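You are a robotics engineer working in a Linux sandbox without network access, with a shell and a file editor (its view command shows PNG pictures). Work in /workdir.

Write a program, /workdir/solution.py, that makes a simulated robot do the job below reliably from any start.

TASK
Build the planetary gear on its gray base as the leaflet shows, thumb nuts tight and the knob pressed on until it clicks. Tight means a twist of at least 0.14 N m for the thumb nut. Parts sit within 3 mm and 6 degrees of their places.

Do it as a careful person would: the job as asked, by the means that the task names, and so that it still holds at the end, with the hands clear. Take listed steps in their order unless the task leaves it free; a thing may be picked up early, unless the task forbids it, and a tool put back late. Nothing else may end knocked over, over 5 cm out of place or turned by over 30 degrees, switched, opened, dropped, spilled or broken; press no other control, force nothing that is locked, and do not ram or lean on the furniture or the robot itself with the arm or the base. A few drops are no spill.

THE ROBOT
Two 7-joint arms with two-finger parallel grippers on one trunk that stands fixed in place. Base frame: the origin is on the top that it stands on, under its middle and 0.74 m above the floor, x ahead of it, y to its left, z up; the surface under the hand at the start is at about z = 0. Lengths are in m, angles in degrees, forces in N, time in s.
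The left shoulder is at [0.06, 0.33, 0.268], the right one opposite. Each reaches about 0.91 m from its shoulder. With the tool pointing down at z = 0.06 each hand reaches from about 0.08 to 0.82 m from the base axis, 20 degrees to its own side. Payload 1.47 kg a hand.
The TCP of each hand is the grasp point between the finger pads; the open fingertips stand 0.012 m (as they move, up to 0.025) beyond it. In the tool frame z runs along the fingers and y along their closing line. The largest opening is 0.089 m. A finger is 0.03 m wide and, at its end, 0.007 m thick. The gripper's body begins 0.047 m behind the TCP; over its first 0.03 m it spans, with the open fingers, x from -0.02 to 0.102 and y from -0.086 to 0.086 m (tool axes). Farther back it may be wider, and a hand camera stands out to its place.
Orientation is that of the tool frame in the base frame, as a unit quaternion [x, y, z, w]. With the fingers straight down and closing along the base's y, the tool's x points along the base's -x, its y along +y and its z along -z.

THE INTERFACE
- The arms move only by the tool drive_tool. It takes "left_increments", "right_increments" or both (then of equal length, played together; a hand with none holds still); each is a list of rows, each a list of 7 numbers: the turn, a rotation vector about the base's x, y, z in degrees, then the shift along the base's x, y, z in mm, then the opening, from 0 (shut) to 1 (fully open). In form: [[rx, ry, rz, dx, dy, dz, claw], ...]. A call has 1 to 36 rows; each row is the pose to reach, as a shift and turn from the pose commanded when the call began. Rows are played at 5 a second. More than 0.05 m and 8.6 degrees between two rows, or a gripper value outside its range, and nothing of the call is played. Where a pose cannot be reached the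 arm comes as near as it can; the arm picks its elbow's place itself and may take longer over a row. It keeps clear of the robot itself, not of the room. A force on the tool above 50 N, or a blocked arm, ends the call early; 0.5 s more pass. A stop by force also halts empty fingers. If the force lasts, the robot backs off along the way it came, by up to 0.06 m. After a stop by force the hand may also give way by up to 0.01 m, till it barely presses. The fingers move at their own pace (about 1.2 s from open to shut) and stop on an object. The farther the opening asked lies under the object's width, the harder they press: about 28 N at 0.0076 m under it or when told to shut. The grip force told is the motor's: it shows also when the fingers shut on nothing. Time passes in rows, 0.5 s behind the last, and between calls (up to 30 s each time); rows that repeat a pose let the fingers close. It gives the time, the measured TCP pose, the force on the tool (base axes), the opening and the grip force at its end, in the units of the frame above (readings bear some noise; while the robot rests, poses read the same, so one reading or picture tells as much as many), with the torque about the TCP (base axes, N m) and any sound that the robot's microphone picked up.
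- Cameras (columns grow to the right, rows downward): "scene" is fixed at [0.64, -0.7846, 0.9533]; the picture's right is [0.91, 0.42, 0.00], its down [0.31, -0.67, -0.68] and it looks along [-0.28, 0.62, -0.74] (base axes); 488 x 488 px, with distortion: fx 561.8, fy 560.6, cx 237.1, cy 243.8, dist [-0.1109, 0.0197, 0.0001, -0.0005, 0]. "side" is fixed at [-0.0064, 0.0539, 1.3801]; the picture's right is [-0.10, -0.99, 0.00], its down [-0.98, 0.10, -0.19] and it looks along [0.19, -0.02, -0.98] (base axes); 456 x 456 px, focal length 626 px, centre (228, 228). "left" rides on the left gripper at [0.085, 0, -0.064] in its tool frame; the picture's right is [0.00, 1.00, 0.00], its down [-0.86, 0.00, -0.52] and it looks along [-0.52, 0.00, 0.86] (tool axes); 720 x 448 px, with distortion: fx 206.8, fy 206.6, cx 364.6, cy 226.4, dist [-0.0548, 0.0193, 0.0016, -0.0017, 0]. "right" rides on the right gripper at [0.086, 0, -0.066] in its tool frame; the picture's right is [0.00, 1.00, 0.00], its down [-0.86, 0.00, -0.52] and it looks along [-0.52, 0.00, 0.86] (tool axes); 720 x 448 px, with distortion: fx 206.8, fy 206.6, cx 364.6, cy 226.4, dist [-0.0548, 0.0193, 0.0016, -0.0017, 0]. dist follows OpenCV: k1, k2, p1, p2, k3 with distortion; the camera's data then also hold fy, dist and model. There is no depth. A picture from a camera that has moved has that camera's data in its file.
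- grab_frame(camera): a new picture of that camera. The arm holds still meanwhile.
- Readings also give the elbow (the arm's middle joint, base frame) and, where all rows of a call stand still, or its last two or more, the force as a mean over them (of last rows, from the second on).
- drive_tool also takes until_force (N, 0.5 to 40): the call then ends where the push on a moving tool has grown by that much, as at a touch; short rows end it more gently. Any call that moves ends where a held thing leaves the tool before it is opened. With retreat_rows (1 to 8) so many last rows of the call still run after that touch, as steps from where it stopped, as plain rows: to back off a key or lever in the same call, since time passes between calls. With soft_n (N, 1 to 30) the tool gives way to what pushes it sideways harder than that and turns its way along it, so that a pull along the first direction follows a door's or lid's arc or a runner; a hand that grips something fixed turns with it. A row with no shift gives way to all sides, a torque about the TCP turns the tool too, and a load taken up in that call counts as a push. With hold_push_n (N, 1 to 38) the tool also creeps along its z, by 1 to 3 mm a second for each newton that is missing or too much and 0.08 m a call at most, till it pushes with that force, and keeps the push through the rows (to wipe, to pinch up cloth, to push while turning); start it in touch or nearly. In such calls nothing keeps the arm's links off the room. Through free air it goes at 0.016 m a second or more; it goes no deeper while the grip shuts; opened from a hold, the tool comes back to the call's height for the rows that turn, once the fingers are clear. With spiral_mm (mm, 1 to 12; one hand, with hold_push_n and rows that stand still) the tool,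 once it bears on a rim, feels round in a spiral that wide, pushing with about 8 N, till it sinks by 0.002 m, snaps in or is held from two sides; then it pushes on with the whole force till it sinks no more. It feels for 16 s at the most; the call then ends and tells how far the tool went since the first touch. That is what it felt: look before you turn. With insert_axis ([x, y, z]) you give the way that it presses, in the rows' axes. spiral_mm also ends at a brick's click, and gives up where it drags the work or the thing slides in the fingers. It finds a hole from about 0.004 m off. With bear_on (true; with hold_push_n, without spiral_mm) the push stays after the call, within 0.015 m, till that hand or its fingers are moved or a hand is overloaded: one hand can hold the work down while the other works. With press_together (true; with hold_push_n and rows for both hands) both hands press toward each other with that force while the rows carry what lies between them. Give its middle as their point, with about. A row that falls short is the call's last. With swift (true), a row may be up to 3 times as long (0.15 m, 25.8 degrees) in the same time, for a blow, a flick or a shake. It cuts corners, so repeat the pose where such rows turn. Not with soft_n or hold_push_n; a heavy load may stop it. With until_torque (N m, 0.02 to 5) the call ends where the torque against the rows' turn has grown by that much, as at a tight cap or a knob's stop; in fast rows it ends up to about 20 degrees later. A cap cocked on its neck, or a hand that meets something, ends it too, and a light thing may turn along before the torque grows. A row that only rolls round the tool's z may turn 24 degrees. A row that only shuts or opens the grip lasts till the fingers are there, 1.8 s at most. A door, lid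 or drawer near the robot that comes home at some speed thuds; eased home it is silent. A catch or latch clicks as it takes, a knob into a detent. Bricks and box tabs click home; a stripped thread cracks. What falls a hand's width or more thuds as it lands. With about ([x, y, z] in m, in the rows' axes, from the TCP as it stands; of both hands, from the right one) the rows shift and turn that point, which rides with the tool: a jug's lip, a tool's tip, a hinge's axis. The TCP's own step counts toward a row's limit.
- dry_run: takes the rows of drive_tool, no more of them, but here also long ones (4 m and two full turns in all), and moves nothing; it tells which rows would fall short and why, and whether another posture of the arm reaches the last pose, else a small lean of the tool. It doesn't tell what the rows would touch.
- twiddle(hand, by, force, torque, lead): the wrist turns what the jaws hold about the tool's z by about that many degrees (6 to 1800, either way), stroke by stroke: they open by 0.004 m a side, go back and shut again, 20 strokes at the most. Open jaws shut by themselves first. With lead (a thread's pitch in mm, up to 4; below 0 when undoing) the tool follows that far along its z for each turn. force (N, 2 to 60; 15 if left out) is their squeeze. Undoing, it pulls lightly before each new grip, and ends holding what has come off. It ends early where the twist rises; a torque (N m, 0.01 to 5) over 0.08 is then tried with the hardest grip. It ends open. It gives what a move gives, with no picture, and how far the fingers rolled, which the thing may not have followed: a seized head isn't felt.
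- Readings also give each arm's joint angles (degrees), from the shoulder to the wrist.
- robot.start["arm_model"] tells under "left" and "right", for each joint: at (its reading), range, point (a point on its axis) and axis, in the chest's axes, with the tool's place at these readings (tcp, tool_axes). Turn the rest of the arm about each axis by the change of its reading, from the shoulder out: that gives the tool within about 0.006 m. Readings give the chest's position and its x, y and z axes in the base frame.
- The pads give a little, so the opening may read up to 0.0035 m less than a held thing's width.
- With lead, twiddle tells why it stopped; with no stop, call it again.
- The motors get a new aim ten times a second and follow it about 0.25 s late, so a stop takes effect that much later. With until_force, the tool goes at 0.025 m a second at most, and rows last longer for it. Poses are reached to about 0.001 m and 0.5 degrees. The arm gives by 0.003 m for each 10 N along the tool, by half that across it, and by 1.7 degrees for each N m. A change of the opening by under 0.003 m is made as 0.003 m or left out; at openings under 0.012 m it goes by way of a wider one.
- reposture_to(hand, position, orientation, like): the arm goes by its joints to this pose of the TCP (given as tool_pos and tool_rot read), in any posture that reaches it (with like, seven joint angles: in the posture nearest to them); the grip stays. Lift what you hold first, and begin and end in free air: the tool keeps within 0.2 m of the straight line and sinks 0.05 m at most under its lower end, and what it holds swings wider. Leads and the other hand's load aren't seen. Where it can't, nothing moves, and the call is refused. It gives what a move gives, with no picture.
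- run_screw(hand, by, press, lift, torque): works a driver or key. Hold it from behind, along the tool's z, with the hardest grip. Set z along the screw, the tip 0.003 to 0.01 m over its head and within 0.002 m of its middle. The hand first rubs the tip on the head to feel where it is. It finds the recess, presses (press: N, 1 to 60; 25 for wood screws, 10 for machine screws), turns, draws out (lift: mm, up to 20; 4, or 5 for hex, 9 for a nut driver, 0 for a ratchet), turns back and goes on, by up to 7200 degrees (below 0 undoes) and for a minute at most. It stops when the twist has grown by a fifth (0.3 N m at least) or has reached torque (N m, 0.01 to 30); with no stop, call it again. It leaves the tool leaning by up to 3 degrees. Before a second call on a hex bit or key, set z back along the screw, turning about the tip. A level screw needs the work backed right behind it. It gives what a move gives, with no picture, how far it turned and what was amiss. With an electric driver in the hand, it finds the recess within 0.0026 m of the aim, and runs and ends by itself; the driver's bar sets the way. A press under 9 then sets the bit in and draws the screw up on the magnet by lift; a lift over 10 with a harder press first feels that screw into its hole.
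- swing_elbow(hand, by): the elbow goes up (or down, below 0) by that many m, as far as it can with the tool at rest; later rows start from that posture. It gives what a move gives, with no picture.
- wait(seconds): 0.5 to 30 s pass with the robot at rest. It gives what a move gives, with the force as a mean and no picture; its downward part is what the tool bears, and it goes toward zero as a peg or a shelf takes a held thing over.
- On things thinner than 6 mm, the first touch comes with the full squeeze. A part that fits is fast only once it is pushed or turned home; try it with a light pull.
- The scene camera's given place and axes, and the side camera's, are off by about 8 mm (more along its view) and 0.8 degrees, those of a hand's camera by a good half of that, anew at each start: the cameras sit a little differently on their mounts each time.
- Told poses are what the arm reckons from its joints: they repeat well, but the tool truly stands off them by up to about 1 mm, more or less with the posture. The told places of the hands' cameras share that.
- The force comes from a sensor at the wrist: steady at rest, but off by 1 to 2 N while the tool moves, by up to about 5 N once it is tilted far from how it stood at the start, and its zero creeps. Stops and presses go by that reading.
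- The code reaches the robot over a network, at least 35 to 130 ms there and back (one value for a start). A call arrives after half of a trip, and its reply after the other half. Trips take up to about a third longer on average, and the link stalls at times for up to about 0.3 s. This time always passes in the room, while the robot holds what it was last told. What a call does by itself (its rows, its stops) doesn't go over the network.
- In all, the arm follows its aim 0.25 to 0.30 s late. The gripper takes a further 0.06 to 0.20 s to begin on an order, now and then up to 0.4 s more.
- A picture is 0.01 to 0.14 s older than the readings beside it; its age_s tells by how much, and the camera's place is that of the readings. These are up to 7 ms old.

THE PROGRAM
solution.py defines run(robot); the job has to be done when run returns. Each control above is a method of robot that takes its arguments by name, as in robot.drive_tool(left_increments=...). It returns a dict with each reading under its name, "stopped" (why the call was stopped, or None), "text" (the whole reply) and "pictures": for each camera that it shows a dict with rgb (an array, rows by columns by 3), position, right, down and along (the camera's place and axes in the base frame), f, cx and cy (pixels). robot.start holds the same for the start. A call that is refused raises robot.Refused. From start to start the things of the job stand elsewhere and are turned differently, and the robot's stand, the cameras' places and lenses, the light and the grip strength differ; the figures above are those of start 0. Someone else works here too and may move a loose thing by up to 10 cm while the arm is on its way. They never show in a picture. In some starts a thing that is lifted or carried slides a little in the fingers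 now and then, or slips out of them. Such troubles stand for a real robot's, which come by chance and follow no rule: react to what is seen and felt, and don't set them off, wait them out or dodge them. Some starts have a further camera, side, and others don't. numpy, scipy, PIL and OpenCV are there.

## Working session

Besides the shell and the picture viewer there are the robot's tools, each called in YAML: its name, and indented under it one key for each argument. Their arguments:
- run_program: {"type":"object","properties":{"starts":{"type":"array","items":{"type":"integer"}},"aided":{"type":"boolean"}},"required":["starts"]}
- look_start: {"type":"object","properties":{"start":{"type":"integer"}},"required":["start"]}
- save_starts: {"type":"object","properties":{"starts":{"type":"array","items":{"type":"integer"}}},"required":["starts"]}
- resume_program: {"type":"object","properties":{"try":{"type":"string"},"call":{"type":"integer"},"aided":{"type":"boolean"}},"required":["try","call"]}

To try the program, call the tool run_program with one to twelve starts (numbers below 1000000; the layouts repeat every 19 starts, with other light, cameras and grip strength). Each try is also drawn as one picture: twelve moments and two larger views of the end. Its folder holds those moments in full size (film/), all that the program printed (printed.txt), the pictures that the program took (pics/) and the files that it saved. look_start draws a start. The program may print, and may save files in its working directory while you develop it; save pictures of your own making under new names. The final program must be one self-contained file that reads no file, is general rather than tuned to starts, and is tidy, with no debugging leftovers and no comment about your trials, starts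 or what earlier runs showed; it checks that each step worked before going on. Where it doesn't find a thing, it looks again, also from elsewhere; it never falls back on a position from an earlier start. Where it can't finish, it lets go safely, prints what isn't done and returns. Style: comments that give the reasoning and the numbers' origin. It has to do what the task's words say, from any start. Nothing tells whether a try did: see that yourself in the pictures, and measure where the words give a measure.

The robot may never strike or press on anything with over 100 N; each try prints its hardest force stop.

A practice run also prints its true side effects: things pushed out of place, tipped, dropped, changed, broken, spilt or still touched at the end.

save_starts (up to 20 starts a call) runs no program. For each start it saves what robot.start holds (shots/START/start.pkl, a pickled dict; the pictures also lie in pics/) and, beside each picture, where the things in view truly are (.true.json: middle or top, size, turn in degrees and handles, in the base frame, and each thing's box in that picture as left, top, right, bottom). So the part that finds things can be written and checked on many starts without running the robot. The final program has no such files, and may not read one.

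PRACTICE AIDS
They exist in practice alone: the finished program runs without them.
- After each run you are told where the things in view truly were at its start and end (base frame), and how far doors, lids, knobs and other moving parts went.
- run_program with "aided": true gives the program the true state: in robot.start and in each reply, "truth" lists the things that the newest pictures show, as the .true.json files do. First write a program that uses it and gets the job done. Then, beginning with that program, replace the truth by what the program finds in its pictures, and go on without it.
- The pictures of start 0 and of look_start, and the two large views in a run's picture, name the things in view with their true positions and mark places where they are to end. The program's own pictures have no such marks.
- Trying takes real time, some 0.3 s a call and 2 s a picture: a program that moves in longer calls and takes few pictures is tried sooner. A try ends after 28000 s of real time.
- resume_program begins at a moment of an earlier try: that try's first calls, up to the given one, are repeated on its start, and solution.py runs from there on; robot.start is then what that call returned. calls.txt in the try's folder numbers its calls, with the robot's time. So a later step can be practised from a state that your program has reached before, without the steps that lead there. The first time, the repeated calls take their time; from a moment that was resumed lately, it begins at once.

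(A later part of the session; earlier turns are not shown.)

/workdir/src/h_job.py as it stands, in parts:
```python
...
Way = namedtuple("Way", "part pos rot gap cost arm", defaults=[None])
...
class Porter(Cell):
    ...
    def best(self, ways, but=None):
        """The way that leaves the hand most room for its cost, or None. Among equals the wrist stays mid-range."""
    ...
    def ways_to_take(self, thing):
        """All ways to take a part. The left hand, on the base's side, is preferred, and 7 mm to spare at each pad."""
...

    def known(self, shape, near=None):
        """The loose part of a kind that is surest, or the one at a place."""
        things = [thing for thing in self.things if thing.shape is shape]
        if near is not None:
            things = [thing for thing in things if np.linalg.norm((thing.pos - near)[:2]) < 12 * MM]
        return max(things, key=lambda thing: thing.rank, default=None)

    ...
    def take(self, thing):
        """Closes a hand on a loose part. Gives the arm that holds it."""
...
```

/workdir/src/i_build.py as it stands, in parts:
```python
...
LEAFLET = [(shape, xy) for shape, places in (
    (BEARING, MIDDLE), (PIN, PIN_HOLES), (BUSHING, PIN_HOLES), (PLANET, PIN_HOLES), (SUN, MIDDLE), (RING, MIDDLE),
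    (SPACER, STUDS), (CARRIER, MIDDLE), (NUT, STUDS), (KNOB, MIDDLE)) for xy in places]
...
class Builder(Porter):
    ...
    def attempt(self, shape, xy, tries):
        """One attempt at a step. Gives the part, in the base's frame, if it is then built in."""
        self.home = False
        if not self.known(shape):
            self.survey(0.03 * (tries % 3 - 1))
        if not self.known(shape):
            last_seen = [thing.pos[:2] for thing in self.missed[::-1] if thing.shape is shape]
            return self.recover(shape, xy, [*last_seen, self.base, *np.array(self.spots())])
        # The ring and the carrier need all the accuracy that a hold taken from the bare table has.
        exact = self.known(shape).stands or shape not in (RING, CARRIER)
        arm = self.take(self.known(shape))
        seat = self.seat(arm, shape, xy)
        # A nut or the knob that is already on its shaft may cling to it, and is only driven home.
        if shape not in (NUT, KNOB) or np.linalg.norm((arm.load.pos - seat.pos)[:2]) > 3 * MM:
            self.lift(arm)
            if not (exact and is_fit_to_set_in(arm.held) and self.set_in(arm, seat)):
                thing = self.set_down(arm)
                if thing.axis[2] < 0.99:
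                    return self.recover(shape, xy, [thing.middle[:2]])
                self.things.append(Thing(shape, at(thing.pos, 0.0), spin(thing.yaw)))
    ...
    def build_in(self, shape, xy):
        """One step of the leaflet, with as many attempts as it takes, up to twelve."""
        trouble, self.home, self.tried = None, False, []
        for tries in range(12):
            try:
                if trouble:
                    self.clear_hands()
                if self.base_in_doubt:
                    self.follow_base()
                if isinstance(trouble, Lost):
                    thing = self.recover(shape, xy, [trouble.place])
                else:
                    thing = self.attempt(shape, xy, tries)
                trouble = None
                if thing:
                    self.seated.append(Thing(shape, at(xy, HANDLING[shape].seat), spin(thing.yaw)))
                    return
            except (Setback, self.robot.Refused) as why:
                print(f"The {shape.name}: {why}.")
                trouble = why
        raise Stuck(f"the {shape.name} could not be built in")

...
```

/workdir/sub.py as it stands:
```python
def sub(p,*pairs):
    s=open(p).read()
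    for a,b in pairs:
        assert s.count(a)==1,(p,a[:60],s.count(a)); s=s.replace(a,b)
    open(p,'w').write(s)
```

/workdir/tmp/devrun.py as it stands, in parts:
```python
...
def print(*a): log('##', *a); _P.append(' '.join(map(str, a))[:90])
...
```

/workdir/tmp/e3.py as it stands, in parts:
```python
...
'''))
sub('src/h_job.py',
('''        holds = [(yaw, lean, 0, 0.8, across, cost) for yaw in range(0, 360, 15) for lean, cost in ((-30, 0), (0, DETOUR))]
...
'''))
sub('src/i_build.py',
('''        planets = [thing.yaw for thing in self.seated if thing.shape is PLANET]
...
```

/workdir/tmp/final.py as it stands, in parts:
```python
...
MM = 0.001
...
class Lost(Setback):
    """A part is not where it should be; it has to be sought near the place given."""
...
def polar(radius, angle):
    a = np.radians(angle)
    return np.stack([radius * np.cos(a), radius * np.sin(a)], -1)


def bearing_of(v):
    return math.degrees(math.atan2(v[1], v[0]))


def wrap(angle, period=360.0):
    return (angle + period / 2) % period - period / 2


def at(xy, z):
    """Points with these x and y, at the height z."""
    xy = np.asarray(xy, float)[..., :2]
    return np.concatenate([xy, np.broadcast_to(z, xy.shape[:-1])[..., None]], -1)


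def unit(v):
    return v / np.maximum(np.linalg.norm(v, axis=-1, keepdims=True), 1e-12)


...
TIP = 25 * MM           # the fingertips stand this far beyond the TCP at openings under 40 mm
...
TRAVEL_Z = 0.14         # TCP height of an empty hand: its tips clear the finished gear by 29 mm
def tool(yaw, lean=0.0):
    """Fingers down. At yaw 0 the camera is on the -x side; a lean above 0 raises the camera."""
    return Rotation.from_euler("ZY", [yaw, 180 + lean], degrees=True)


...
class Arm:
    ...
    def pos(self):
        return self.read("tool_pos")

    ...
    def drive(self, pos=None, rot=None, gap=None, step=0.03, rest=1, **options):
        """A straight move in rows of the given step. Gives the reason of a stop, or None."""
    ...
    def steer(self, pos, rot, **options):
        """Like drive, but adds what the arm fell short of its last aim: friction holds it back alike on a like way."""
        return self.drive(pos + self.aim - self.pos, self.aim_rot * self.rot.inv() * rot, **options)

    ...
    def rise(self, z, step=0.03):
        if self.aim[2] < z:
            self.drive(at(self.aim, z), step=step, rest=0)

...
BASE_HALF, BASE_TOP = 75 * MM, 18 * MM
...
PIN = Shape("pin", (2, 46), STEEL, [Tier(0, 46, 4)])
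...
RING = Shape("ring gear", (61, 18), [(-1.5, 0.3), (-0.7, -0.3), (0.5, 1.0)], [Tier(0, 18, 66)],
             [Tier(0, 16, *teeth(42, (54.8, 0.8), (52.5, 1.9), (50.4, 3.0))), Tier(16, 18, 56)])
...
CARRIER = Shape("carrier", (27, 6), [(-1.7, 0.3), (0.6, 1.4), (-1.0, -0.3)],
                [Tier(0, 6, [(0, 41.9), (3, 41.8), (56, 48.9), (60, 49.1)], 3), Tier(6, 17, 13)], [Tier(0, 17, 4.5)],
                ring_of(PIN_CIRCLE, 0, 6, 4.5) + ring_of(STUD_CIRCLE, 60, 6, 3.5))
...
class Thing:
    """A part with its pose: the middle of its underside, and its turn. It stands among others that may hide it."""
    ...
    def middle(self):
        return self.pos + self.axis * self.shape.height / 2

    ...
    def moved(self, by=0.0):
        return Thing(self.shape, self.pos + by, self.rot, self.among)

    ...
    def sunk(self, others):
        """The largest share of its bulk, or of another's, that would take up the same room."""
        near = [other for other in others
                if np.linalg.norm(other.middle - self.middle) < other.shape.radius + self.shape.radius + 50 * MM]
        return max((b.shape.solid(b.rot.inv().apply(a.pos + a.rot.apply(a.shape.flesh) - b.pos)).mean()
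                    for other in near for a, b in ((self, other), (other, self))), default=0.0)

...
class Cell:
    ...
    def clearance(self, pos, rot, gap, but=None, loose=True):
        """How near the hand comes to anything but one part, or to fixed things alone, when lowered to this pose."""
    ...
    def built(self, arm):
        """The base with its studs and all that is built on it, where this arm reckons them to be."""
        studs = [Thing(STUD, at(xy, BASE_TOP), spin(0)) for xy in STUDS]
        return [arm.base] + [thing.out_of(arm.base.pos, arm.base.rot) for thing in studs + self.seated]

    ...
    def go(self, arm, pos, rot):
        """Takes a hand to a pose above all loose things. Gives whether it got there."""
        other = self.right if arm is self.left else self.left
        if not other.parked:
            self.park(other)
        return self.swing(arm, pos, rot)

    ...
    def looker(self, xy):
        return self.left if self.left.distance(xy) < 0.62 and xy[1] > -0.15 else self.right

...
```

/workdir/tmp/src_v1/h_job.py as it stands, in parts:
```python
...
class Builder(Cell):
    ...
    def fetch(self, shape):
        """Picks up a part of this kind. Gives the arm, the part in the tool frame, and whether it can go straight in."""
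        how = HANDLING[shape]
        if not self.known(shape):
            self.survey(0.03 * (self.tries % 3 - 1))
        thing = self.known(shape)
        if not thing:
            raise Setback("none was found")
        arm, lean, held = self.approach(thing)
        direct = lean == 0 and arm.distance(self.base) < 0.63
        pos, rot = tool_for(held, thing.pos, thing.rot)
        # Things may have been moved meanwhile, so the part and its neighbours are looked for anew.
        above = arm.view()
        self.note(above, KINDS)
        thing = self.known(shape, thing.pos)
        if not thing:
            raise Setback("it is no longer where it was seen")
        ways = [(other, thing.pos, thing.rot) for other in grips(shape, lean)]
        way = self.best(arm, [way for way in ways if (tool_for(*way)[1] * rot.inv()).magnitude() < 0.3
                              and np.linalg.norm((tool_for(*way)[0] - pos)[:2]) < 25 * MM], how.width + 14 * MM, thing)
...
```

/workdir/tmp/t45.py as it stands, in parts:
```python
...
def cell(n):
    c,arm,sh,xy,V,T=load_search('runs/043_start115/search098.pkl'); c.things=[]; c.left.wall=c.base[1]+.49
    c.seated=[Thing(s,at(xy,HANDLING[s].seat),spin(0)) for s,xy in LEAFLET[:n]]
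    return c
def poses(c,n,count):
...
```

```bash
cd /workdir && cp -r src tmp/src_v6 && cat > tmp/e5.py <<'EOF'
from sub import sub
sub('src/h_job.py',
('''    def known(self, shape, near=None):
''','''    def is_hemmed_in(self, thing):
        """Whether a part has fallen onto the table or the base where the fingers can't get down beside it."""
        if thing.stands or thing.hole is not None or thing.bottom > BASE_TOP + 4 * MM:
            return False
        way = self.best(self.ways_to_take(thing), thing)
        return way is None or self.clearance(way.pos, way.rot, way.gap, thing) < -MM

    def ways_out(self, thing):
        """Shifts that bring a part farther from its neighbours, the best first, each with a hand's pose on top of it."""
        def room(move):
            own = thing.moved(move).posts()
            return (np.linalg.norm(own[:, None, :2] - posts[:, :2], axis=2) - own[:, None, 2] - posts[:, 2]).min()

        arm, others = self.looker(thing.pos), [one for one in self.things + self.built(self.left) if one is not thing]
        posts = np.concatenate([other.posts() for other in others])
        posts, own = posts[posts[:, 3] > thing.bottom + 3 * MM], thing.posts()
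        tops = own[own[:, 3] > own[:, 3].max() - MM]
        heading, shares = bearing_of(thing.axis), np.linspace(0, 1, 5)
        ways = [Way(thing, at(top, top[3]) - rot.apply([along * MM, 0, TIP]), rot, 0.0, 0.0, arm) for top in tops
                for rot in (tool(heading + a) for a in range(0, 360, 30)) for along in (0, -10, 10)]
        moves = [at(polar(length * MM, heading + a), 0.0) for length in (15, 30, 45) for a in range(0, 360, 15)]
        for move in sorted((move for move in moves if room(move) > room(0.0)), key=room, reverse=True):
            if all(thing.moved(share * move + Z * MM).sunk(others) < 0.02 for share in shares[1:]):
                way = self.best([way for way in ways if all(
                    self.clearance(way.pos + share * move, way.rot, 0.0, thing) > 0 for share in shares)], thing)
                if way:
                    yield move, way

    def draw_out(self, thing):
        """Draws a part out of a tight spot, if there is a way, with the shut fingers pressed lightly on top of it."""
        for move, way in self.ways_out(thing):
            arm = way.arm
            if self.go(arm, at(way.pos, TRAVEL_Z), way.rot):
                self.tried.append(way)
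                arm.drive(gap=0.0)
                arm.steer(way.pos - Z * 4 * MM, way.rot, step=0.003, until_force=2)
                if arm.pos[2] < way.pos[2] + 4 * MM:
                    # The pads' rubber holds it better than what it lies on. The base stays put up to 4 N sideways.
                    arm.drive(arm.aim + move, step=0.002, hold_push_n=3)
                    arm.aim, self.base_in_doubt = arm.pos, True
                arm.rise(TRAVEL_Z, step=0.01)
                self.things.remove(thing)
                raise Lost("it had to be drawn out of a tight spot", thing.middle + move)

    def known(self, shape, near=None):
'''))
sub('src/i_build.py',
('''        # The ring and the carrier need all the accuracy that a hold taken from the bare table has.
        exact = self.known(shape).stands or shape not in (RING, CARRIER)
        arm = self.take(self.known(shape))
''','''        thing = self.known(shape)
        if tries < 10 and self.is_hemmed_in(thing):     # the last attempts go for it where it lies
            self.draw_out(thing)
        # The ring and the carrier need all the accuracy that a hold taken from the bare table has.
        exact = thing.stands or shape not in (RING, CARRIER)
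        arm = self.take(thing)
'''),
('up to twelve."""','up to sixteen."""'),
('for tries in range(12):','for tries in range(16):'))
EOF
sh py.sh tmp/e5.py; cat > tmp/t46.py <<'EOF'
import os,sys; os.chdir('/workdir'); sys.path.insert(0,'.'); sys.path.insert(0,'tmp')
from dev import *
from t45 import *
def chain(c,t):
    o=''
    for k in range(3):
        r=room(c,t); o+=' room %.1f'%r
        if r>=-1: break
        t0=time.process_time(); m=next(c.ways_out(t),None)
        if m is None: o+=' no way out %.1fs'%(time.process_time()-t0); break
        o+=' -> %s at %.0f to axis, %.1fs'%(np.round(m[0][:2]*1000),wrap(bearing_of(m[0])-bearing_of(t.axis),180),time.process_time()-t0); t=t.moved(m[0])
    return o
def job2(n):
    c=cell(n); P=[t for t in poses(c,n,400) if np.linalg.norm(t.middle[:2]-c.base)<0.04][:25]
    H=[t for t in P if c.is_hemmed_in(t)]
    return '%d %s %d/%d\n'%(n,LEAFLET[n][0].name,len(H),len(P))+'\n'.join('    '+chain(c,t) for t in H[:4])
if __name__=='__main__':
    c=cell(2); ax=unit(np.array([331.8-343,79.3-59,0]))
    t=Thing(PIN,[.343,.059,.0219],Rotation.from_euler('ZY',[bearing_of(ax),89],degrees=True)); print('115',chain(c,t))
    with Pool(2) as p: print('\n'.join(p.map(job2,[0,2,3,6,8,9,10,12],1)))
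EOF
time sh py.sh tmp/t46.py
```

```text
115  room -0.8
0 bearing 0/25

2 pin 0/25

3 pin 1/25
     room -2.7 -> [44.  9.] at 30 to axis, 0.1s room 15.3
6 bushing 0/25

8 planet gear 1/13
     room -1.9 -> [-27. -36.] at 60 to axis, 0.3s room 3.7
9 planet gear 0/1

10 sun gear 0/0

12 spacer 1/25
     room -9.0 no way out 0.0s
real	0m24.276s
user	0m32.514s
sys	0m0.252s
```

```bash
cd /workdir && wc -l src/*.py && cat src/h_job.py
```

```text
    65 src/a_head.py
   182 src/b_arm.py
   133 src/c_view.py
   112 src/d_base.py
   471 src/e_shape.py
   271 src/g_cell.py
   329 src/h_job.py
   316 src/i_build.py
  1879 total


# ---------------------------------------------------------------------------------------------
# Taking parts and setting them down
# ---------------------------------------------------------------------------------------------

Handling = namedtuple("Handling", "tip width entry release seat")
# In mm: how high the fingertips hold a part and how wide it is there; then the heights of its
# underside where it first meets the gear, where the fingers let go, and where it belongs.
# Parts are held as deep as the gear leaves room for, so that a slide doesn't lose them at once.
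HANDLING = {shape: Handling(*np.array(sizes) * MM) for shape, sizes in {
    BEARING: (5.5, 22, 18, 13.3, 11.5), PIN: (17, 8, 18, 6, 6), BUSHING: (6, 12, 52, 18, 18),
    PLANET: (13.5, 20, 52, 22, 22), SUN: (32, 8, 24, 12, 12), RING: (7, 17, 34, 27.5, 18),
    SPACER: (3, 14, 57, 35, 18), CARRIER: (8, 26, 76, 44, 44), NUT: (14, 21, 56.3, 56.3, 50),
    KNOB: (13, 29.3, 76, 66, 64)}.items()}
CARRY_Z = 0.16      # TCP height with a part: even the sun, slid to the fingertips, then clears the studs
PAD_ENDS = np.array([[-15 * MM, 0, TIP], [15 * MM, 0, TIP]])
AMPLE = 8 * MM      # more room than this for the hand is no better

# A hand at a part: the part, the tool's pose and opening, and its drawbacks, counted as room lost.
Way = namedtuple("Way", "part pos rot gap cost arm", defaults=[None])
DETOUR = 9 * MM     # the cost of a hold from which the part has to be set down and taken anew


def upright_holds(thing):
    """The ways to hold a part that stands, or is tipped by up to 40 degrees."""
    shape, how = thing.shape, HANDLING[thing.shape]
    if shape is RING:   # by its wall, at a gap: the inner pad then rests evenly on two teeth
        places = [(polar(57.5 * MM, a), a + quarter) for a in np.arange(42) * shape.period for quarter in (-90, 90)]
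    else:   # the hand comes straight down, so the pads have to pass a tipped part on both sides
        up = thing.rot.inv().apply(Z)
        places = [((0, 0), bearing_of(up) + a) for a in range(0, 360, 15)
                  if abs(np.hypot(*up[:2]) * math.sin(math.radians(a))) * (shape.height - how.tip) < 3 * MM]
    # In a tight spot it is held higher up, or near an end of the pads. Beside the arm's own column the
    # hand has to lean; it then holds 4 mm from the pads' lower corner, which keeps that off the table.
    holds = [(0, along, z) for along in (0, -10, 10) for z in {how.tip, max(how.tip, shape.height - 8 * MM)}]
    holds += [(lean, -11 * np.sign(lean), how.tip + 4 * MM * abs(math.sin(math.radians(lean))))
              for lean in (15, -15, 30, -30, 45, -40)]
    for lean, along, z in holds:
        cost = 0.0 if z == how.tip and not along else DETOUR + abs(lean) / 15 * MM
        for xy, yaw in places:
            rot = tool(yaw, lean)
            pos = at(xy, z) - rot.apply([along * MM, 0, TIP])
            yield Way(thing, thing.pos + thing.rot.apply(pos), thing.rot * rot, how.width, cost)


def fallen_holds(thing):
    """The ways to hold a part that lies on its side or its head.

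    The hand can lean from -40 to 55 degrees over the table, so one grip can turn a part by a
    quarter. It is held at 4/5 of its length, which keeps the pads off the table when it is stood up.
    """
    shape, heading, across = thing.shape, bearing_of(thing.axis), 2 * thing.shape.radius
    # Each as: the hand's yaw and lean, the place along the pads (mm) and along the part, width, cost.
    if thing.axis[2] < -0.75:
        holds = [(yaw, lean, 0, 0.8, across, cost)
                 for yaw in range(0, 360, 15) for lean, cost in ((-30, 0), (0, DETOUR))]
    else:
        holds = [(heading, 55, -15, 0.8, across, 0), (heading, 45, -15, 0.8, across, MM)]
        # Where there's no room for that, it is fetched out as it lies: by its sides, or end to end.
        holds += [(heading + half, lean, along, share, across, DETOUR + (abs(along) / 10 + abs(share - 0.5)) * MM)
                  for half in (0, 180) for lean, along in ((0, 0), (0, -10), (0, 10), (25, -11), (-25, 11))
                  for share in (0.2, 0.5, 0.8)]
        if abs(thing.axis[2]) < 0.35:
            length = shape.height + across * abs(thing.axis[2])
            holds += [(heading + quarter, 0, along, 0.5, length, DETOUR + 2 * MM)
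                      for quarter in (-90, 90) for along in (0, -10, 10)]
    for yaw, lean, along, share, width, cost in holds:
        point, rot = thing.pos + thing.axis * share * shape.height, tool(yaw, lean)
        for deep, risk in ((12 * MM, 0), (4 * MM, 2 * MM)):     # how far the pads reach below its axis
            z = max(thing.bottom + 1.2 * MM, point[2] - deep, 1.2 * MM) - rot.apply(PAD_ENDS)[:, 2].min()
            yield Way(thing, at(point - rot.apply([along * MM, 0, TIP]), z), rot, width, cost + risk)


def tool_for(held, pos, rot):
    """The pose of the tool that puts a held part at this pose."""
    turned = rot * held.rot.inv()
    return pos - turned.apply(held.pos), turned


def leans_alike(one, other):
    """Whether two ways use the same hand at the same lean."""
    return one.arm is other.arm and abs(one.rot.apply(X)[2] - other.rot.apply(X)[2]) < 0.1


def akin(one, other, angle=17):
    """Whether two ways are so much alike that what hinders one hinders the other."""
    return (leans_alike(one, other) and np.linalg.norm((one.pos - other.pos)[:2]) < 25 * MM
            and (one.rot * other.rot.inv()).magnitude() < math.radians(angle))


class Porter(Cell):
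    """Takes loose parts, carries them and sets them down."""

    def __init__(self, robot):
        super().__init__(robot)
        self.tried = []     # the ways used in the present step; after a setback others are favoured

    def best(self, ways, but=None):
        """The way that leaves the hand most room for its cost, or None. Among equals the wrist stays mid-range."""
        def cost(way):
            off = wrap(bearing_of(way.rot.apply(Y)) - 90 - way.arm.bearing(way.pos) - 180)
            return way.cost + abs(off) * 0.015 * MM

        chosen, most = None, -math.inf
        for price, way in sorted(((cost(way), way) for way in ways), key=lambda entry: entry[0]):
            if AMPLE - price <= most:
                break
            # An overlap counts fourfold, but isn't ruled out: the hand goes down by feel.
            room = self.clearance(way.pos, way.rot, way.gap, but)
            merit = min(AMPLE, room, 4 * room) - price - 5 * MM * sum(akin(way, other) for other in self.tried)
            if merit > most and room > -4 * MM and all(way.arm.posture(at(way.pos, z), spin(a) * way.rot) is not None
                                                       for z, a in ((way.pos[2], -5), (CARRY_Z, 5))):
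                chosen, most = way, merit
        return chosen

    def ways_to_take(self, thing):
        """All ways to take a part. The left hand, on the base's side, is preferred, and 7 mm to spare at each pad."""
        ends = [thing]
        if thing.shape in EITHER_WAY and thing.axis[2] < 0.3:
            top = thing.pos + thing.axis * thing.shape.height
            ends.append(Thing(thing.shape, top, thing.rot * tool(0), thing.among))
        return [way._replace(arm=arm, gap=way.gap + 2 * spare * MM,
                             cost=way.cost + (7 - spare + 4 * (arm is self.right)) * MM)
                for end in ends for way in (upright_holds if end.axis[2] > 0.75 else fallen_holds)(end)
                for arm in self.arms for spare in (7, 3)]

    def approach(self, thing):
        """Brings a hand over a loose part. Gives the way to take it."""
        ways = self.ways_to_take(thing)
        for _ in range(30):
            way = self.best(ways, thing)
            if way is None:
                break
            if self.go(way.arm, at(way.pos, TRAVEL_Z), way.rot) and way.arm.reaches(way.pos):
                return way
            # The robot is in its own way. Another turn of the hand seldom helps; another lean or hand does.
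            ways = [other._replace(cost=other.cost + 5 * MM * leans_alike(other, way))
                    for other in ways if not akin(other, way, 6)]
            self.tried.append(way)
        self.things.remove(thing)
        self.missed.append(thing)
        raise Setback("no hand can get at it")

    def is_hemmed_in(self, thing):
        """Whether a part has fallen onto the table or the base where the fingers can't get down beside it."""
        if thing.stands or thing.hole is not None or thing.bottom > BASE_TOP + 4 * MM:
            return False
        way = self.best(self.ways_to_take(thing), thing)
        return way is None or self.clearance(way.pos, way.rot, way.gap, thing) < -MM

    def ways_out(self, thing):
        """Shifts that bring a part farther from its neighbours, the best first, each with a hand's pose on top of it."""
        def room(move):
            own = thing.moved(move).posts()
            return (np.linalg.norm(own[:, None, :2] - posts[:, :2], axis=2) - own[:, None, 2] - posts[:, 2]).min()

        arm, others = self.looker(thing.pos), [one for one in self.things + self.built(self.left) if one is not thing]
        posts = np.concatenate([other.posts() for other in others])
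        posts, own = posts[posts[:, 3] > thing.bottom + 3 * MM], thing.posts()
        tops = own[own[:, 3] > own[:, 3].max() - MM]
        heading, shares = bearing_of(thing.axis), np.linspace(0, 1, 5)
        ways = [Way(thing, at(top, top[3]) - rot.apply([along * MM, 0, TIP]), rot, 0.0, 0.0, arm) for top in tops
                for rot in (tool(heading + a) for a in range(0, 360, 30)) for along in (0, -10, 10)]
        moves = [at(polar(length * MM, heading + a), 0.0) for length in (15, 30, 45) for a in range(0, 360, 15)]
        for move in sorted((move for move in moves if room(move) > room(0.0)), key=room, reverse=True):
            if all(thing.moved(share * move + Z * MM).sunk(others) < 0.02 for share in shares[1:]):
                way = self.best([way for way in ways if all(
                    self.clearance(way.pos + share * move, way.rot, 0.0, thing) > 0 for share in shares)], thing)
                if way:
                    yield move, way

    def draw_out(self, thing):
        """Draws a part out of a tight spot, if there is a way, with the shut fingers pressed lightly on top of it."""
        for move, way in self.ways_out(thing):
            arm = way.arm
            if self.go(arm, at(way.pos, TRAVEL_Z), way.rot):
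                self.tried.append(way)
                arm.drive(gap=0.0)
                arm.steer(way.pos - Z * 4 * MM, way.rot, step=0.003, until_force=2)
                if arm.pos[2] < way.pos[2] + 4 * MM:
                    # The pads' rubber holds it better than what it lies on. The base stays put up to 4 N sideways.
                    arm.drive(arm.aim + move, step=0.002, hold_push_n=3)
                    arm.aim, self.base_in_doubt = arm.pos, True
                arm.rise(TRAVEL_Z, step=0.01)
                self.things.remove(thing)
                raise Lost("it had to be drawn out of a tight spot", thing.middle + move)

    def known(self, shape, near=None):
        """The loose part of a kind that is surest, or the one at a place."""
        things = [thing for thing in self.things if thing.shape is shape]
        if near is not None:
            things = [thing for thing in things if np.linalg.norm((thing.pos - near)[:2]) < 12 * MM]
        return max(things, key=lambda thing: thing.rank, default=None)

    def look_closely(self, way):
        """Lowers the fingertips to 15 mm above a part and looks at it. Gives it, or None if it isn't there."""
        arm, part = way.arm, way.part
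        above = part.posts()[:, 3].max() + 15 * MM - (way.pos + way.rot.apply(PAD_ENDS))[:, 2].min()
        if arm.drive(way.pos + Z * above, way.rot, way.gap, step=0.005, rest=2, until_force=5):
            raise Setback("the hand met something on its way down")
        sign = part if part.hole is None else part.among[0]     # a pin shows faintly, its rack plainly
        seen = sign.moved().fit([arm.view()], ON_A_LEVEL)
        if seen.merit < FAINT * LEAST_MERIT[sign.shape] or np.linalg.norm(seen.middle - sign.middle) > 4 * MM:
            return None
        return part.within(sign.pos, sign.rot).out_of(seen.pos, seen.rot)

    def take(self, thing):
        """Closes a hand on a loose part. Gives the arm that holds it."""
        shape, way = thing.shape, self.approach(thing)
        arm = way.arm
        self.tried.append(way)
        if thing.stands or thing.hole is not None:
            # Things may have been moved meanwhile, so the part and its neighbours are looked for anew.
            self.note(arm.view(), KINDS)
            thing = self.known(shape, thing.pos)
            way = thing and self.best([other for other in self.ways_to_take(thing) if akin(other, way)], thing)
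            if not way:
                raise Setback("things no longer stand where they were seen")
        held, seen = way.part.within(way.pos, way.rot), self.look_closely(way)
        if seen is None and thing.hole is not None:
            raise Setback("the rack is no longer where it was seen")
        self.things.remove(thing)
        if seen is None:
            raise Lost("it is no longer where it was seen", thing.middle)
        pos, rot = tool_for(held, seen.pos, seen.rot)
        arm.steer(pos, rot, step=0.005 if thing.stands else 0.002, until_force=4)
        if np.linalg.norm(arm.pos - pos) > 3.5 * MM:
            raise Lost("the fingers didn't get down beside it", thing.middle)
        arm.drive(gap=0.0)
        if thing.hole is not None:
            self.racked.remove(thing.hole)
        if abs(arm.gap - HANDLING[shape].width) > 2.5 * MM if thing.stands else arm.gap < 4 * MM:
            raise Lost("the fingers didn't close on it", thing.middle)
        # The pads have centred it between them; along them it is where it stood.
        arm.held = seen.within(arm.pos, arm.rot)
        arm.held.pos[1] = held.pos[1]
        return arm

    def lift(self, arm):
        """Lifts the held part, by feel at first: it may stand in a hole or between others. None weighs over 3 N."""
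        if arm.drive(at(arm.aim, min(arm.aim[2] + 20 * MM, CARRY_Z)), step=0.003, rest=0, until_force=9):
            self.let_go(arm)
            self.base_in_doubt = True
            raise Lost("it is held fast", arm.pos)
        arm.rise(CARRY_Z, step=0.02)

    def inspect(self, arm):
        """Looks whether the held part has slid up or down in the fingers, and where it now is. Gives the picture."""
        view, thing = arm.view(), arm.load
        thing.among = self.built(arm)[1:]
        x, y, z = arm.rot.as_matrix().T
        if thing.shape is RING:     # held at its rim, it also turns in the fingers
            freedoms = [shift(x, 2 * MM), shift(y, 0.5 * MM), shift(Z, 2 * MM), turn(Z, 3), turn(x, 1), turn(y, 3)]
        else:
            freedoms = [shift(x, 0.2 * MM), shift(y, 0.2 * MM), shift(Z, 2 * MM), turn(Z, 0.5)]
        depth = thing.shape.height - HANDLING[thing.shape].tip
        same = thing.moved().fit([view], freedoms, WIDE if thing.shape is RING else (2, 1.5, 1.2))
        slid = max((thing.moved(-Z * s).fit([view], freedoms) for s in np.arange(-8 * MM, depth, 3 * MM)),
                   key=lambda other: other.merit)
        # Little of a part shows between the black pads, so a slide is believed only where it is plain.
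        if slid.merit > max(same.merit + 0.15, 0.33) and abs(slid.pos[2] - thing.pos[2]) > 3 * MM:
            arm.held = slid.within(arm.pos, arm.rot)
        elif thing.shape is RING:
            arm.held = same.within(arm.pos, arm.rot)
        return view

    def bring(self, arm, pos, rots):
        """Carries the held part to above a place, in the turn that leaves most room. Gives that turn, or None."""
        shape, gap = arm.held.shape, arm.gap + 7 * MM
        way = self.best([Way(Thing(shape, pos, rot), *tool_for(arm.held, pos, rot), gap, 0.0, arm) for rot in rots])
        if way is None or not self.go(arm, at(way.pos, CARRY_Z), way.rot):
            return None
        self.tried.append(way)
        return way.part.rot

    def lower(self, arm, pos, rot, **options):
        """Steers the held part to a pose. Gives the reason of a stop, or None."""
        return arm.steer(*tool_for(arm.held, pos, rot), **options)

    def let_go(self, arm):
        """Opens the fingers a little and draws them up, clear of the part."""
        arm.held = None
        arm.drive(gap=max(arm.gap + 7 * MM, arm.aim_gap))
        arm.rise(arm.aim[2] + 45 * MM, step=0.01)

    def is_handy(self, thing):
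        """Whether the left hand could take a part at no cost."""
        return self.best([way for way in self.ways_to_take(thing) if way.cost == 0]) is not None

    def set_down(self, arm):
        """Puts the held part on free table, handy for the left hand: upright, else on its side. Gives it."""
        def beyond_hand(rest):
            """By how much the lean that this rest takes lies outside the hand's range, -40 to 55 degrees."""
            return max(abs(lean - math.copysign(rest, lean) - 7.5) - 47.5 - slack, 0)

        held, shape = arm.held, arm.held.shape
        lean = math.degrees(math.atan2(held.axis[0], -held.axis[2]))
        # A squat part that is let go at up to 25 degrees from a rest finds it by itself; a slender one falls over.
        slack = 0 if shape in (PIN, SUN) else 25
        tilt = min(RESTS[shape], key=lambda rest: (beyond_hand(rest), rest))
        upright, lean = tilt == 0, float(np.clip(lean - math.copysign(tilt, lean), -40, 55))
        if abs(held.axis[1]) > 0.5:     # held end to end, it can't be stood up
            upright, lean = False, 0.0
        rots = [tool(yaw, lean) * held.rot for yaw in range(0, 360, 30)]
        z = max(shape.depth(rots[0]), MM - tool(0, lean).apply(PAD_ENDS - held.pos)[:, 2].min())
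        posts = np.concatenate([thing.posts() for thing in self.things + self.built(arm)])
        # The other kit begins 0.45 m to the right of the base.
        places = [np.array([x, y]) for x in np.arange(0.2, 0.5, 0.02)
                  for y in np.arange(max(-0.14, self.base[1] - 0.34), self.base[1] + 0.3, 0.02)]
        room = [(np.linalg.norm(posts[:, :2] - xy, axis=1) - posts[:, 2]).min() for xy in places]
        for k in np.argsort(room)[::-1]:
            pos = at(places[k], z)
            if room[k] < shape.radius + 10 * MM:
                break
            if not 0.3 < self.left.distance(pos) < 0.58:
                continue
            if upright:
                handy = rots if self.is_handy(Thing(shape, at(pos, 0.0), spin(0))) else []
            else:
                handy = [rot for rot in rots if self.is_handy(Thing(shape, pos, rot))]
            rot = self.bring(arm, pos, handy)
            if rot is not None:
                self.lower(arm, pos + Z * 30 * MM, rot, step=0.02)
                self.lower(arm, pos - Z * 12 * MM, rot, step=0.002, until_force=2)
                thing = arm.load
                self.let_go(arm)
                return thing
        raise Stuck("there is no free place to set a part down")
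```

```bash
cd /workdir && cat src/i_build.py
```

```text
# ---------------------------------------------------------------------------------------------
# Building
# ---------------------------------------------------------------------------------------------

# The leaflet's steps in their order, each as a part and its place on the base.
LEAFLET = [(shape, xy) for shape, places in (
    (BEARING, MIDDLE), (PIN, PIN_HOLES), (BUSHING, PIN_HOLES), (PLANET, PIN_HOLES), (SUN, MIDDLE), (RING, MIDDLE),
    (SPACER, STUDS), (CARRIER, MIDDLE), (NUT, STUDS), (KNOB, MIDDLE)) for xy in places]


def is_fit_to_set_in(held):
    """The long parts leave a leaning hand room above the gear; the others have to be held just as planned."""
    if held.shape in (PIN, SUN):
        return held.axis[2] < -0.5
    planned = np.array([0, 0, TIP + HANDLING[held.shape].tip])
    return held.axis[2] < -0.99 and (np.abs(held.pos - planned)[::2] < 4 * MM).all()


class Builder(Porter):
    """Builds the parts in, one after the other."""

    home = False    # whether the present part was felt to go in: a nut till it was tight, the knob till it clicked

    def phase(self, shape):
        """The turn on the base at which a part's teeth or holes fit, or None for a round part."""
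        planets = [thing.yaw for thing in self.seated if thing.shape is PLANET]
        # The planets have 15 teeth, the sun 12 and the ring 42.
        mean = np.angle(np.exp(15j * np.radians(planets)).sum(), deg=True) / 15
        return {PLANET: mean, SUN: -mean * 15 / 12, RING: mean * 15 / 42, CARRIER: 0.0}.get(shape)

    def seat(self, arm, shape, xy):
        """A part in its place, where this arm reckons that to be."""
        thing = Thing(shape, at(xy, HANDLING[shape].seat), spin(self.phase(shape) or 0))
        thing = thing.out_of(arm.base.pos, arm.base.rot)
        thing.among = self.built(arm)
        return thing

    def set_in(self, arm, seat):
        """Lowers the held part onto its place, feeling for it where it catches. Gives whether it went in."""
        def is_in():
            return arm.load.pos[2] < how.release + np.clip((how.entry - how.release) / 3, 1.2 * MM, 3.5 * MM)

        shape, how, place = seat.shape, HANDLING[seat.shape], seat.pos
        keyed = self.phase(shape) is not None
        rots = [seat.rot * spin(a) for a in np.arange(0, 359, shape.period if keyed else 15)]
        rot = self.bring(arm, at(place, how.release), rots)
        if rot is None:
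            return False
        self.lower(arm, at(place, how.entry + 30 * MM), rot, step=0.02)
        if not self.base_stands(arm, self.inspect(arm)):
            self.base_in_doubt = True
            raise Setback("the base seems to have moved")
        if shape in (RING, CARRIER) and not is_fit_to_set_in(arm.held):
            self.lift(arm)
            return False
        self.lower(arm, at(place, how.entry + 3 * MM), rot, step=0.005, until_force=4)
        x, y = (unit(at(arm.rot.apply(axis), 0.0)) for axis in (X, Y))
        # The spiral finds a single hole. The ring and the carrier have to be right in their turn as well,
        # and the flat bearing tips in the fingers from about 7 N on. These are lifted and tried a little aside.
        # An offset is given as steps along the pads, across them and in the turn; a step is about the part's play.
        push = dict(step=0.002, until_force=4 if shape is NUT else 8)
        if shape in (RING, CARRIER):
            offsets = [(0, 0, 0), (0, 0, 0), (1, 0, 0), (-1, 0, 0), (0, 0, 1), (0, 0, -1), (0, 1, 0), (0, -1, 0),
                       (2, 0, 0), (-2, 0, 0), (0, 0, 2), (0, 0, -2)]
        elif shape is BEARING:
            push = dict(step=0.0005, until_force=2)
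            offsets = [(*polar(math.sqrt(k) * 0.5, k * 137.5), 0) for k in range(20)]    # spread as in a sunflower
        else:
            offsets = [(0, 0, 0), (0, 0, 1), (0, 0, -1)]
        beyond = 6 * MM if shape is NUT else MM if how.release == how.seat else 0
        for k, (along, across, twist) in enumerate(offsets):
            aside = place + (along * x + across * y) * (0.6 if shape is CARRIER else 1.1) * MM
            turned = spin(keyed * twist * math.degrees(0.6 * MM / shape.radius)) * rot
            if k:
                z = arm.load.pos[2]
                arm.rise(arm.aim[2] + 3 * MM, step=0.003)
                self.lower(arm, at(aside, z + 2 * MM), turned)
            self.lower(arm, at(aside, how.release - beyond), turned, **push)
            if not is_in():
                self.inspect(arm)
            if not is_in() and shape not in (RING, CARRIER, BEARING):
                z = arm.load.pos[2]
                self.base_in_doubt |= not arm.feel(2 + k)
                if arm.load.pos[2] < z - 3 * MM:
                    place = arm.load.pos
                if not is_in():
                    self.inspect(arm)
            if is_in():
                return True
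        self.lift(arm)
        return False

    def tighten(self, arm):
        """Runs a nut down its stud till the wrist feels it tight. Gives whether it did.

        The thread's pitch is 1 mm, so it takes about 6 turns. 0.14 N m are asked for; the pads slip
        at little more than 0.2 N m, and the last calls ask less in case the grip is weak.
        """
        how, torques = HANDLING[NUT], [0.22, 0.22, 0.22, 0.19, 0.17, 0.16]
        way = min(arm.load.pos[2], how.entry) - how.seat
        arm.held, self.base_in_doubt = None, True
        while torques:
            # The hand follows the thread even where the pads slip, so it is given one spare turn at a time.
            reply = self.robot.twiddle(hand=arm.side, by=float(np.clip(way / MM * 360 + 180, 360, 1800)), lead=1,
                                       torque=torques[0] if way > 0 else torques.pop(0), force=15)
            stop = arm.finish(reply, guarded=True)
            arm.aim, arm.aim_rot, arm.aim_gap = arm.pos, arm.rot, arm.gap
            if "torque asked" in str(stop):
                return True
            way -= max(reply["fingers rolled"], 180) / 360 * MM
            arm.drive(at(arm.aim, how.seat + max(way, 0) + how.tip + TIP), tool(arm.yaw))
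        return False

    def press(self, arm):
        """Presses the knob on, which takes about 18 N. Gives whether it clicked."""
        for force in (22, 30, 38):
            arm.drive(arm.aim - Z * 10 * MM, step=0.002, until_force=force)
            if "snap" in str(arm.reply.get("heard")):
                return True
        return False

    def tamp(self, arm, seat, aside=(0.0, 0.0)):
        """Presses with the shut fingers on a part that may lie askew in its seat. Gives whether it is down there."""
        down = seat.pos + at(aside, seat.shape.height + TIP)
        arm.drive(down + Z * (seat.shape.height + 2 * MM), gap=0.0, step=0.005, until_force=4)
        arm.steer(down - Z * 2 * MM, arm.aim_rot, step=0.001, until_force=6)
        if arm.pos[2] > down[2] + 1.5 * MM:
            arm.feel(2)
            self.base_in_doubt = True
        is_down = arm.pos[2] < down[2] + 1.5 * MM
        self.let_go(arm)
        return is_down

    def level_ring(self, arm, seat, ring):
        """Presses down the high side of a ring that is part way on; it leaves no room for a finger inside it."""
        side, self.home = bearing_of(-ring.axis), False
        aside = polar(58 * MM, side)    # the middle of its wall
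        if any(self.go(arm, at(seat.pos[:2] + aside, TRAVEL_Z), tool(side + quarter)) for quarter in (-90, 90)):
            self.tamp(arm, seat, aside)

    def on_the_way(self, seat):
        """A part in its place, and at each height above it where it may have caught."""
        how = HANDLING[seat.shape]
        return [seat.moved(Z * z) for z in np.arange(0, how.entry - how.seat + 3 * MM, 3 * MM)]

    def check(self, seat, view):
        """The part just let go, if a picture shows it in its place; else None."""
        freedoms = [shift(Z, 2 * MM), turn(Z, 3), shift(X, 0.1 * MM), shift(Y, 0.1 * MM)]
        rots = spins(PLANET) if seat.shape is PLANET else [seat.rot]
        fits = [Thing(seat.shape, thing.pos, rot, seat.among).fit([view], freedoms)
                for thing in self.on_the_way(seat) for rot in rots]
        best = max(fits, key=lambda thing: thing.merit + 0.05 * self.sits(thing, seat))
        least = LEAST_MERIT[RING] if seat.shape is RING else min(FAINT * LEAST_MERIT[seat.shape], 0.2)
        return best if self.sits(best, seat) and best.merit > least else None

    def read_planets(self, arm, view):
        """Measures how the planets are turned, as the sun may have turned them on its way in."""
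        built = self.built(arm)
        for planet, where in zip(self.seated, built[-len(self.seated):]):
            if planet.shape is PLANET:
                others = [thing for thing in built if thing is not where]
                seen = max((Thing(PLANET, where.pos, rot, others).fit([view], ON_A_LEVEL) for rot in spins(PLANET)),
                           key=lambda thing: thing.merit)
                if seen.merit > LEAST_MERIT[PLANET]:
                    planet.rot = spin(seen.yaw - arm.base.yaw)

    @staticmethod
    def sits(thing, seat):
        """Pictures tell a small part's height to 3 mm only, but one that catches stands at least 6 mm too high.

        The ring can catch on one side alone; being large, it is also told better.
        """
        off, (height, tilt) = thing.middle - seat.middle, (2 * MM, 2.5) if seat.shape is RING else (3.5 * MM, 5)
        return np.linalg.norm(off[:2]) < 2.5 * MM and abs(off[2]) < height and thing.tilt < tilt

    def recover(self, shape, xy, places):
        """Seeks a missing part near each place in turn. Gives it if it sits in its seat, else enters it as loose."""
        places = [(place, True) for place in places]
        while places:
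            place, first = places.pop(0)
            arm, views = self.look_round(place)
            if len(views) < 2:
                continue
            seat = self.seat(arm, shape, xy)
            guesses = self.on_the_way(seat)
            if shape is PIN and self.known(RACK):   # it may have slid back into its hole
                guesses += self.pins(self.known(RACK), {0, 1, 2} - set(self.racked))
            nearby = [guess for guess in guesses if np.linalg.norm(guess.pos[:2] - place) < 0.14]
            thing = self.search(shape, place, arm, views, nearby)
            # It takes more to believe that it is elsewhere after it was felt to go in.
            least = max(0.75 * LEAST_MERIT[shape], 0.3) + 0.08 * self.home
            if thing and thing.merit > least:
                off = thing.middle - seat.middle
                if shape is BEARING and np.linalg.norm(off) < 6 * MM:
                    if self.go(arm, at(seat.pos, TRAVEL_Z), arm.aim_rot) and self.tamp(arm, seat):
                        return seat.within(arm.base.pos, arm.base.rot)
                elif self.sits(thing, seat) and (self.home or shape not in (NUT, KNOB)):
                    return thing.within(arm.base.pos, arm.base.rot)
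                elif shape is RING and np.linalg.norm(off[:2]) < 5 * MM and thing.bottom < 30 * MM:
                    self.level_ring(arm, seat, thing)
                    raise Lost("it lay askew", seat.pos)
                thing = next((pin for pin in guesses if pin.hole is not None and alike(pin, thing)), thing)
                self.racked += [thing.hole] * (thing.hole is not None)
                self.things.append(thing)
                return None
            if self.home:   # it shows too faintly to tell, but nowhere else either
                return seat.within(arm.base.pos, arm.base.rot)
            if first and thing and thing.merit > least - 0.06 and np.linalg.norm(thing.middle[:2] - place) > 40 * MM:
                places.insert(0, (thing.middle[:2], False))     # it is worth a closer look
        return None

    def attempt(self, shape, xy, tries):
        """One attempt at a step. Gives the part, in the base's frame, if it is then built in."""
        self.home = False
        if not self.known(shape):
            self.survey(0.03 * (tries % 3 - 1))
        if not self.known(shape):
            last_seen = [thing.pos[:2] for thing in self.missed[::-1] if thing.shape is shape]
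            return self.recover(shape, xy, [*last_seen, self.base, *np.array(self.spots())])
        thing = self.known(shape)
        if tries < 10 and self.is_hemmed_in(thing):     # the last attempts go for it where it lies
            self.draw_out(thing)
        # The ring and the carrier need all the accuracy that a hold taken from the bare table has.
        exact = thing.stands or shape not in (RING, CARRIER)
        arm = self.take(thing)
        seat = self.seat(arm, shape, xy)
        # A nut or the knob that is already on its shaft may cling to it, and is only driven home.
        if shape not in (NUT, KNOB) or np.linalg.norm((arm.load.pos - seat.pos)[:2]) > 3 * MM:
            self.lift(arm)
            if not (exact and is_fit_to_set_in(arm.held) and self.set_in(arm, seat)):
                thing = self.set_down(arm)
                if thing.axis[2] < 0.99:
                    return self.recover(shape, xy, [thing.middle[:2]])
                self.things.append(Thing(shape, at(thing.pos, 0.0), spin(thing.yaw)))
                return None
        seat.rot, hold = spin(arm.load.yaw), arm.aim
        self.home = self.tighten(arm) if shape is NUT else self.press(arm) if shape is KNOB else True
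        self.let_go(arm)
        if shape is BEARING:    # a picture hardly shows if it lies askew in its pocket
            self.home = self.tamp(arm, seat)
        view = arm.view()
        thing = self.check(seat, view)
        if not (thing and self.home):
            raise Lost("it doesn't seem to sit in its place", seat.pos)
        if shape is SUN:
            self.read_planets(arm, view)
        if shape is PLANET and self.seated[-1].shape is PLANET:
            # The sun goes in only if all planets are turned alike; feeling for the pin may have turned this one.
            off = wrap(self.seat(arm, shape, xy).yaw - thing.yaw, PLANET.period)
            if abs(off) > 3:
                arm.drive(hold + Z * MM, step=0.005, until_force=5)
                arm.drive(gap=0.0)
                arm.drive(rot=spin(off) * arm.aim_rot)
                self.let_go(arm)
                thing = self.check(seat, arm.view()) or thing
        return thing.within(arm.base.pos, arm.base.rot)

    def clear_hands(self):
        """Sets down what a hand still holds, and raises both."""
        for arm in self.arms:
            if arm.held:
                self.lift(arm)
                self.things.append(self.set_down(arm))
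            elif arm.aim[2] < TRAVEL_Z - MM:
                self.let_go(arm)
                arm.rise(TRAVEL_Z)

    def build_in(self, shape, xy):
        """One step of the leaflet, with as many attempts as it takes, up to sixteen."""
        trouble, self.home, self.tried = None, False, []
        for tries in range(16):
            try:
                if trouble:
                    self.clear_hands()
                if self.base_in_doubt:
                    self.follow_base()
                if isinstance(trouble, Lost):
                    thing = self.recover(shape, xy, [trouble.place])
                else:
                    thing = self.attempt(shape, xy, tries)
                trouble = None
                if thing:
                    self.seated.append(Thing(shape, at(xy, HANDLING[shape].seat), spin(thing.yaw)))
                    return
            except (Setback, self.robot.Refused) as why:
                print(f"The {shape.name}: {why}.")
                trouble = why
        raise Stuck(f"the {shape.name} could not be built in")

    def prepare(self):
        """Finds the base, calibrates both cameras on it and looks where the parts are."""
        guess = self.find_base()
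        for arm in self.arms:
            if not self.calibrate(arm, guess):
                raise Stuck(f"the {arm.side} camera could not be calibrated")
            self.base, guess = self.left.base.pos[:2], (*arm.base.pos[:2], arm.base.yaw)
        self.survey()


def run(robot):
    builder = Builder(robot)
    try:
        builder.prepare()
        for shape, xy in LEAFLET:
            builder.build_in(shape, xy)
        print("The planetary gear is built.")
    except Exception as why:    # whatever went wrong, the hands have to let go safely
        print(f"Stopped: {why}. Not done:", ", ".join(shape.name for shape, _ in LEAFLET[len(builder.seated):]))
    try:
        builder.clear_hands()
        for arm in builder.arms:
            builder.park(arm)
    except (Stuck, Setback, robot.Refused) as why:
        print(f"The hands could not be parked: {why}.")
```

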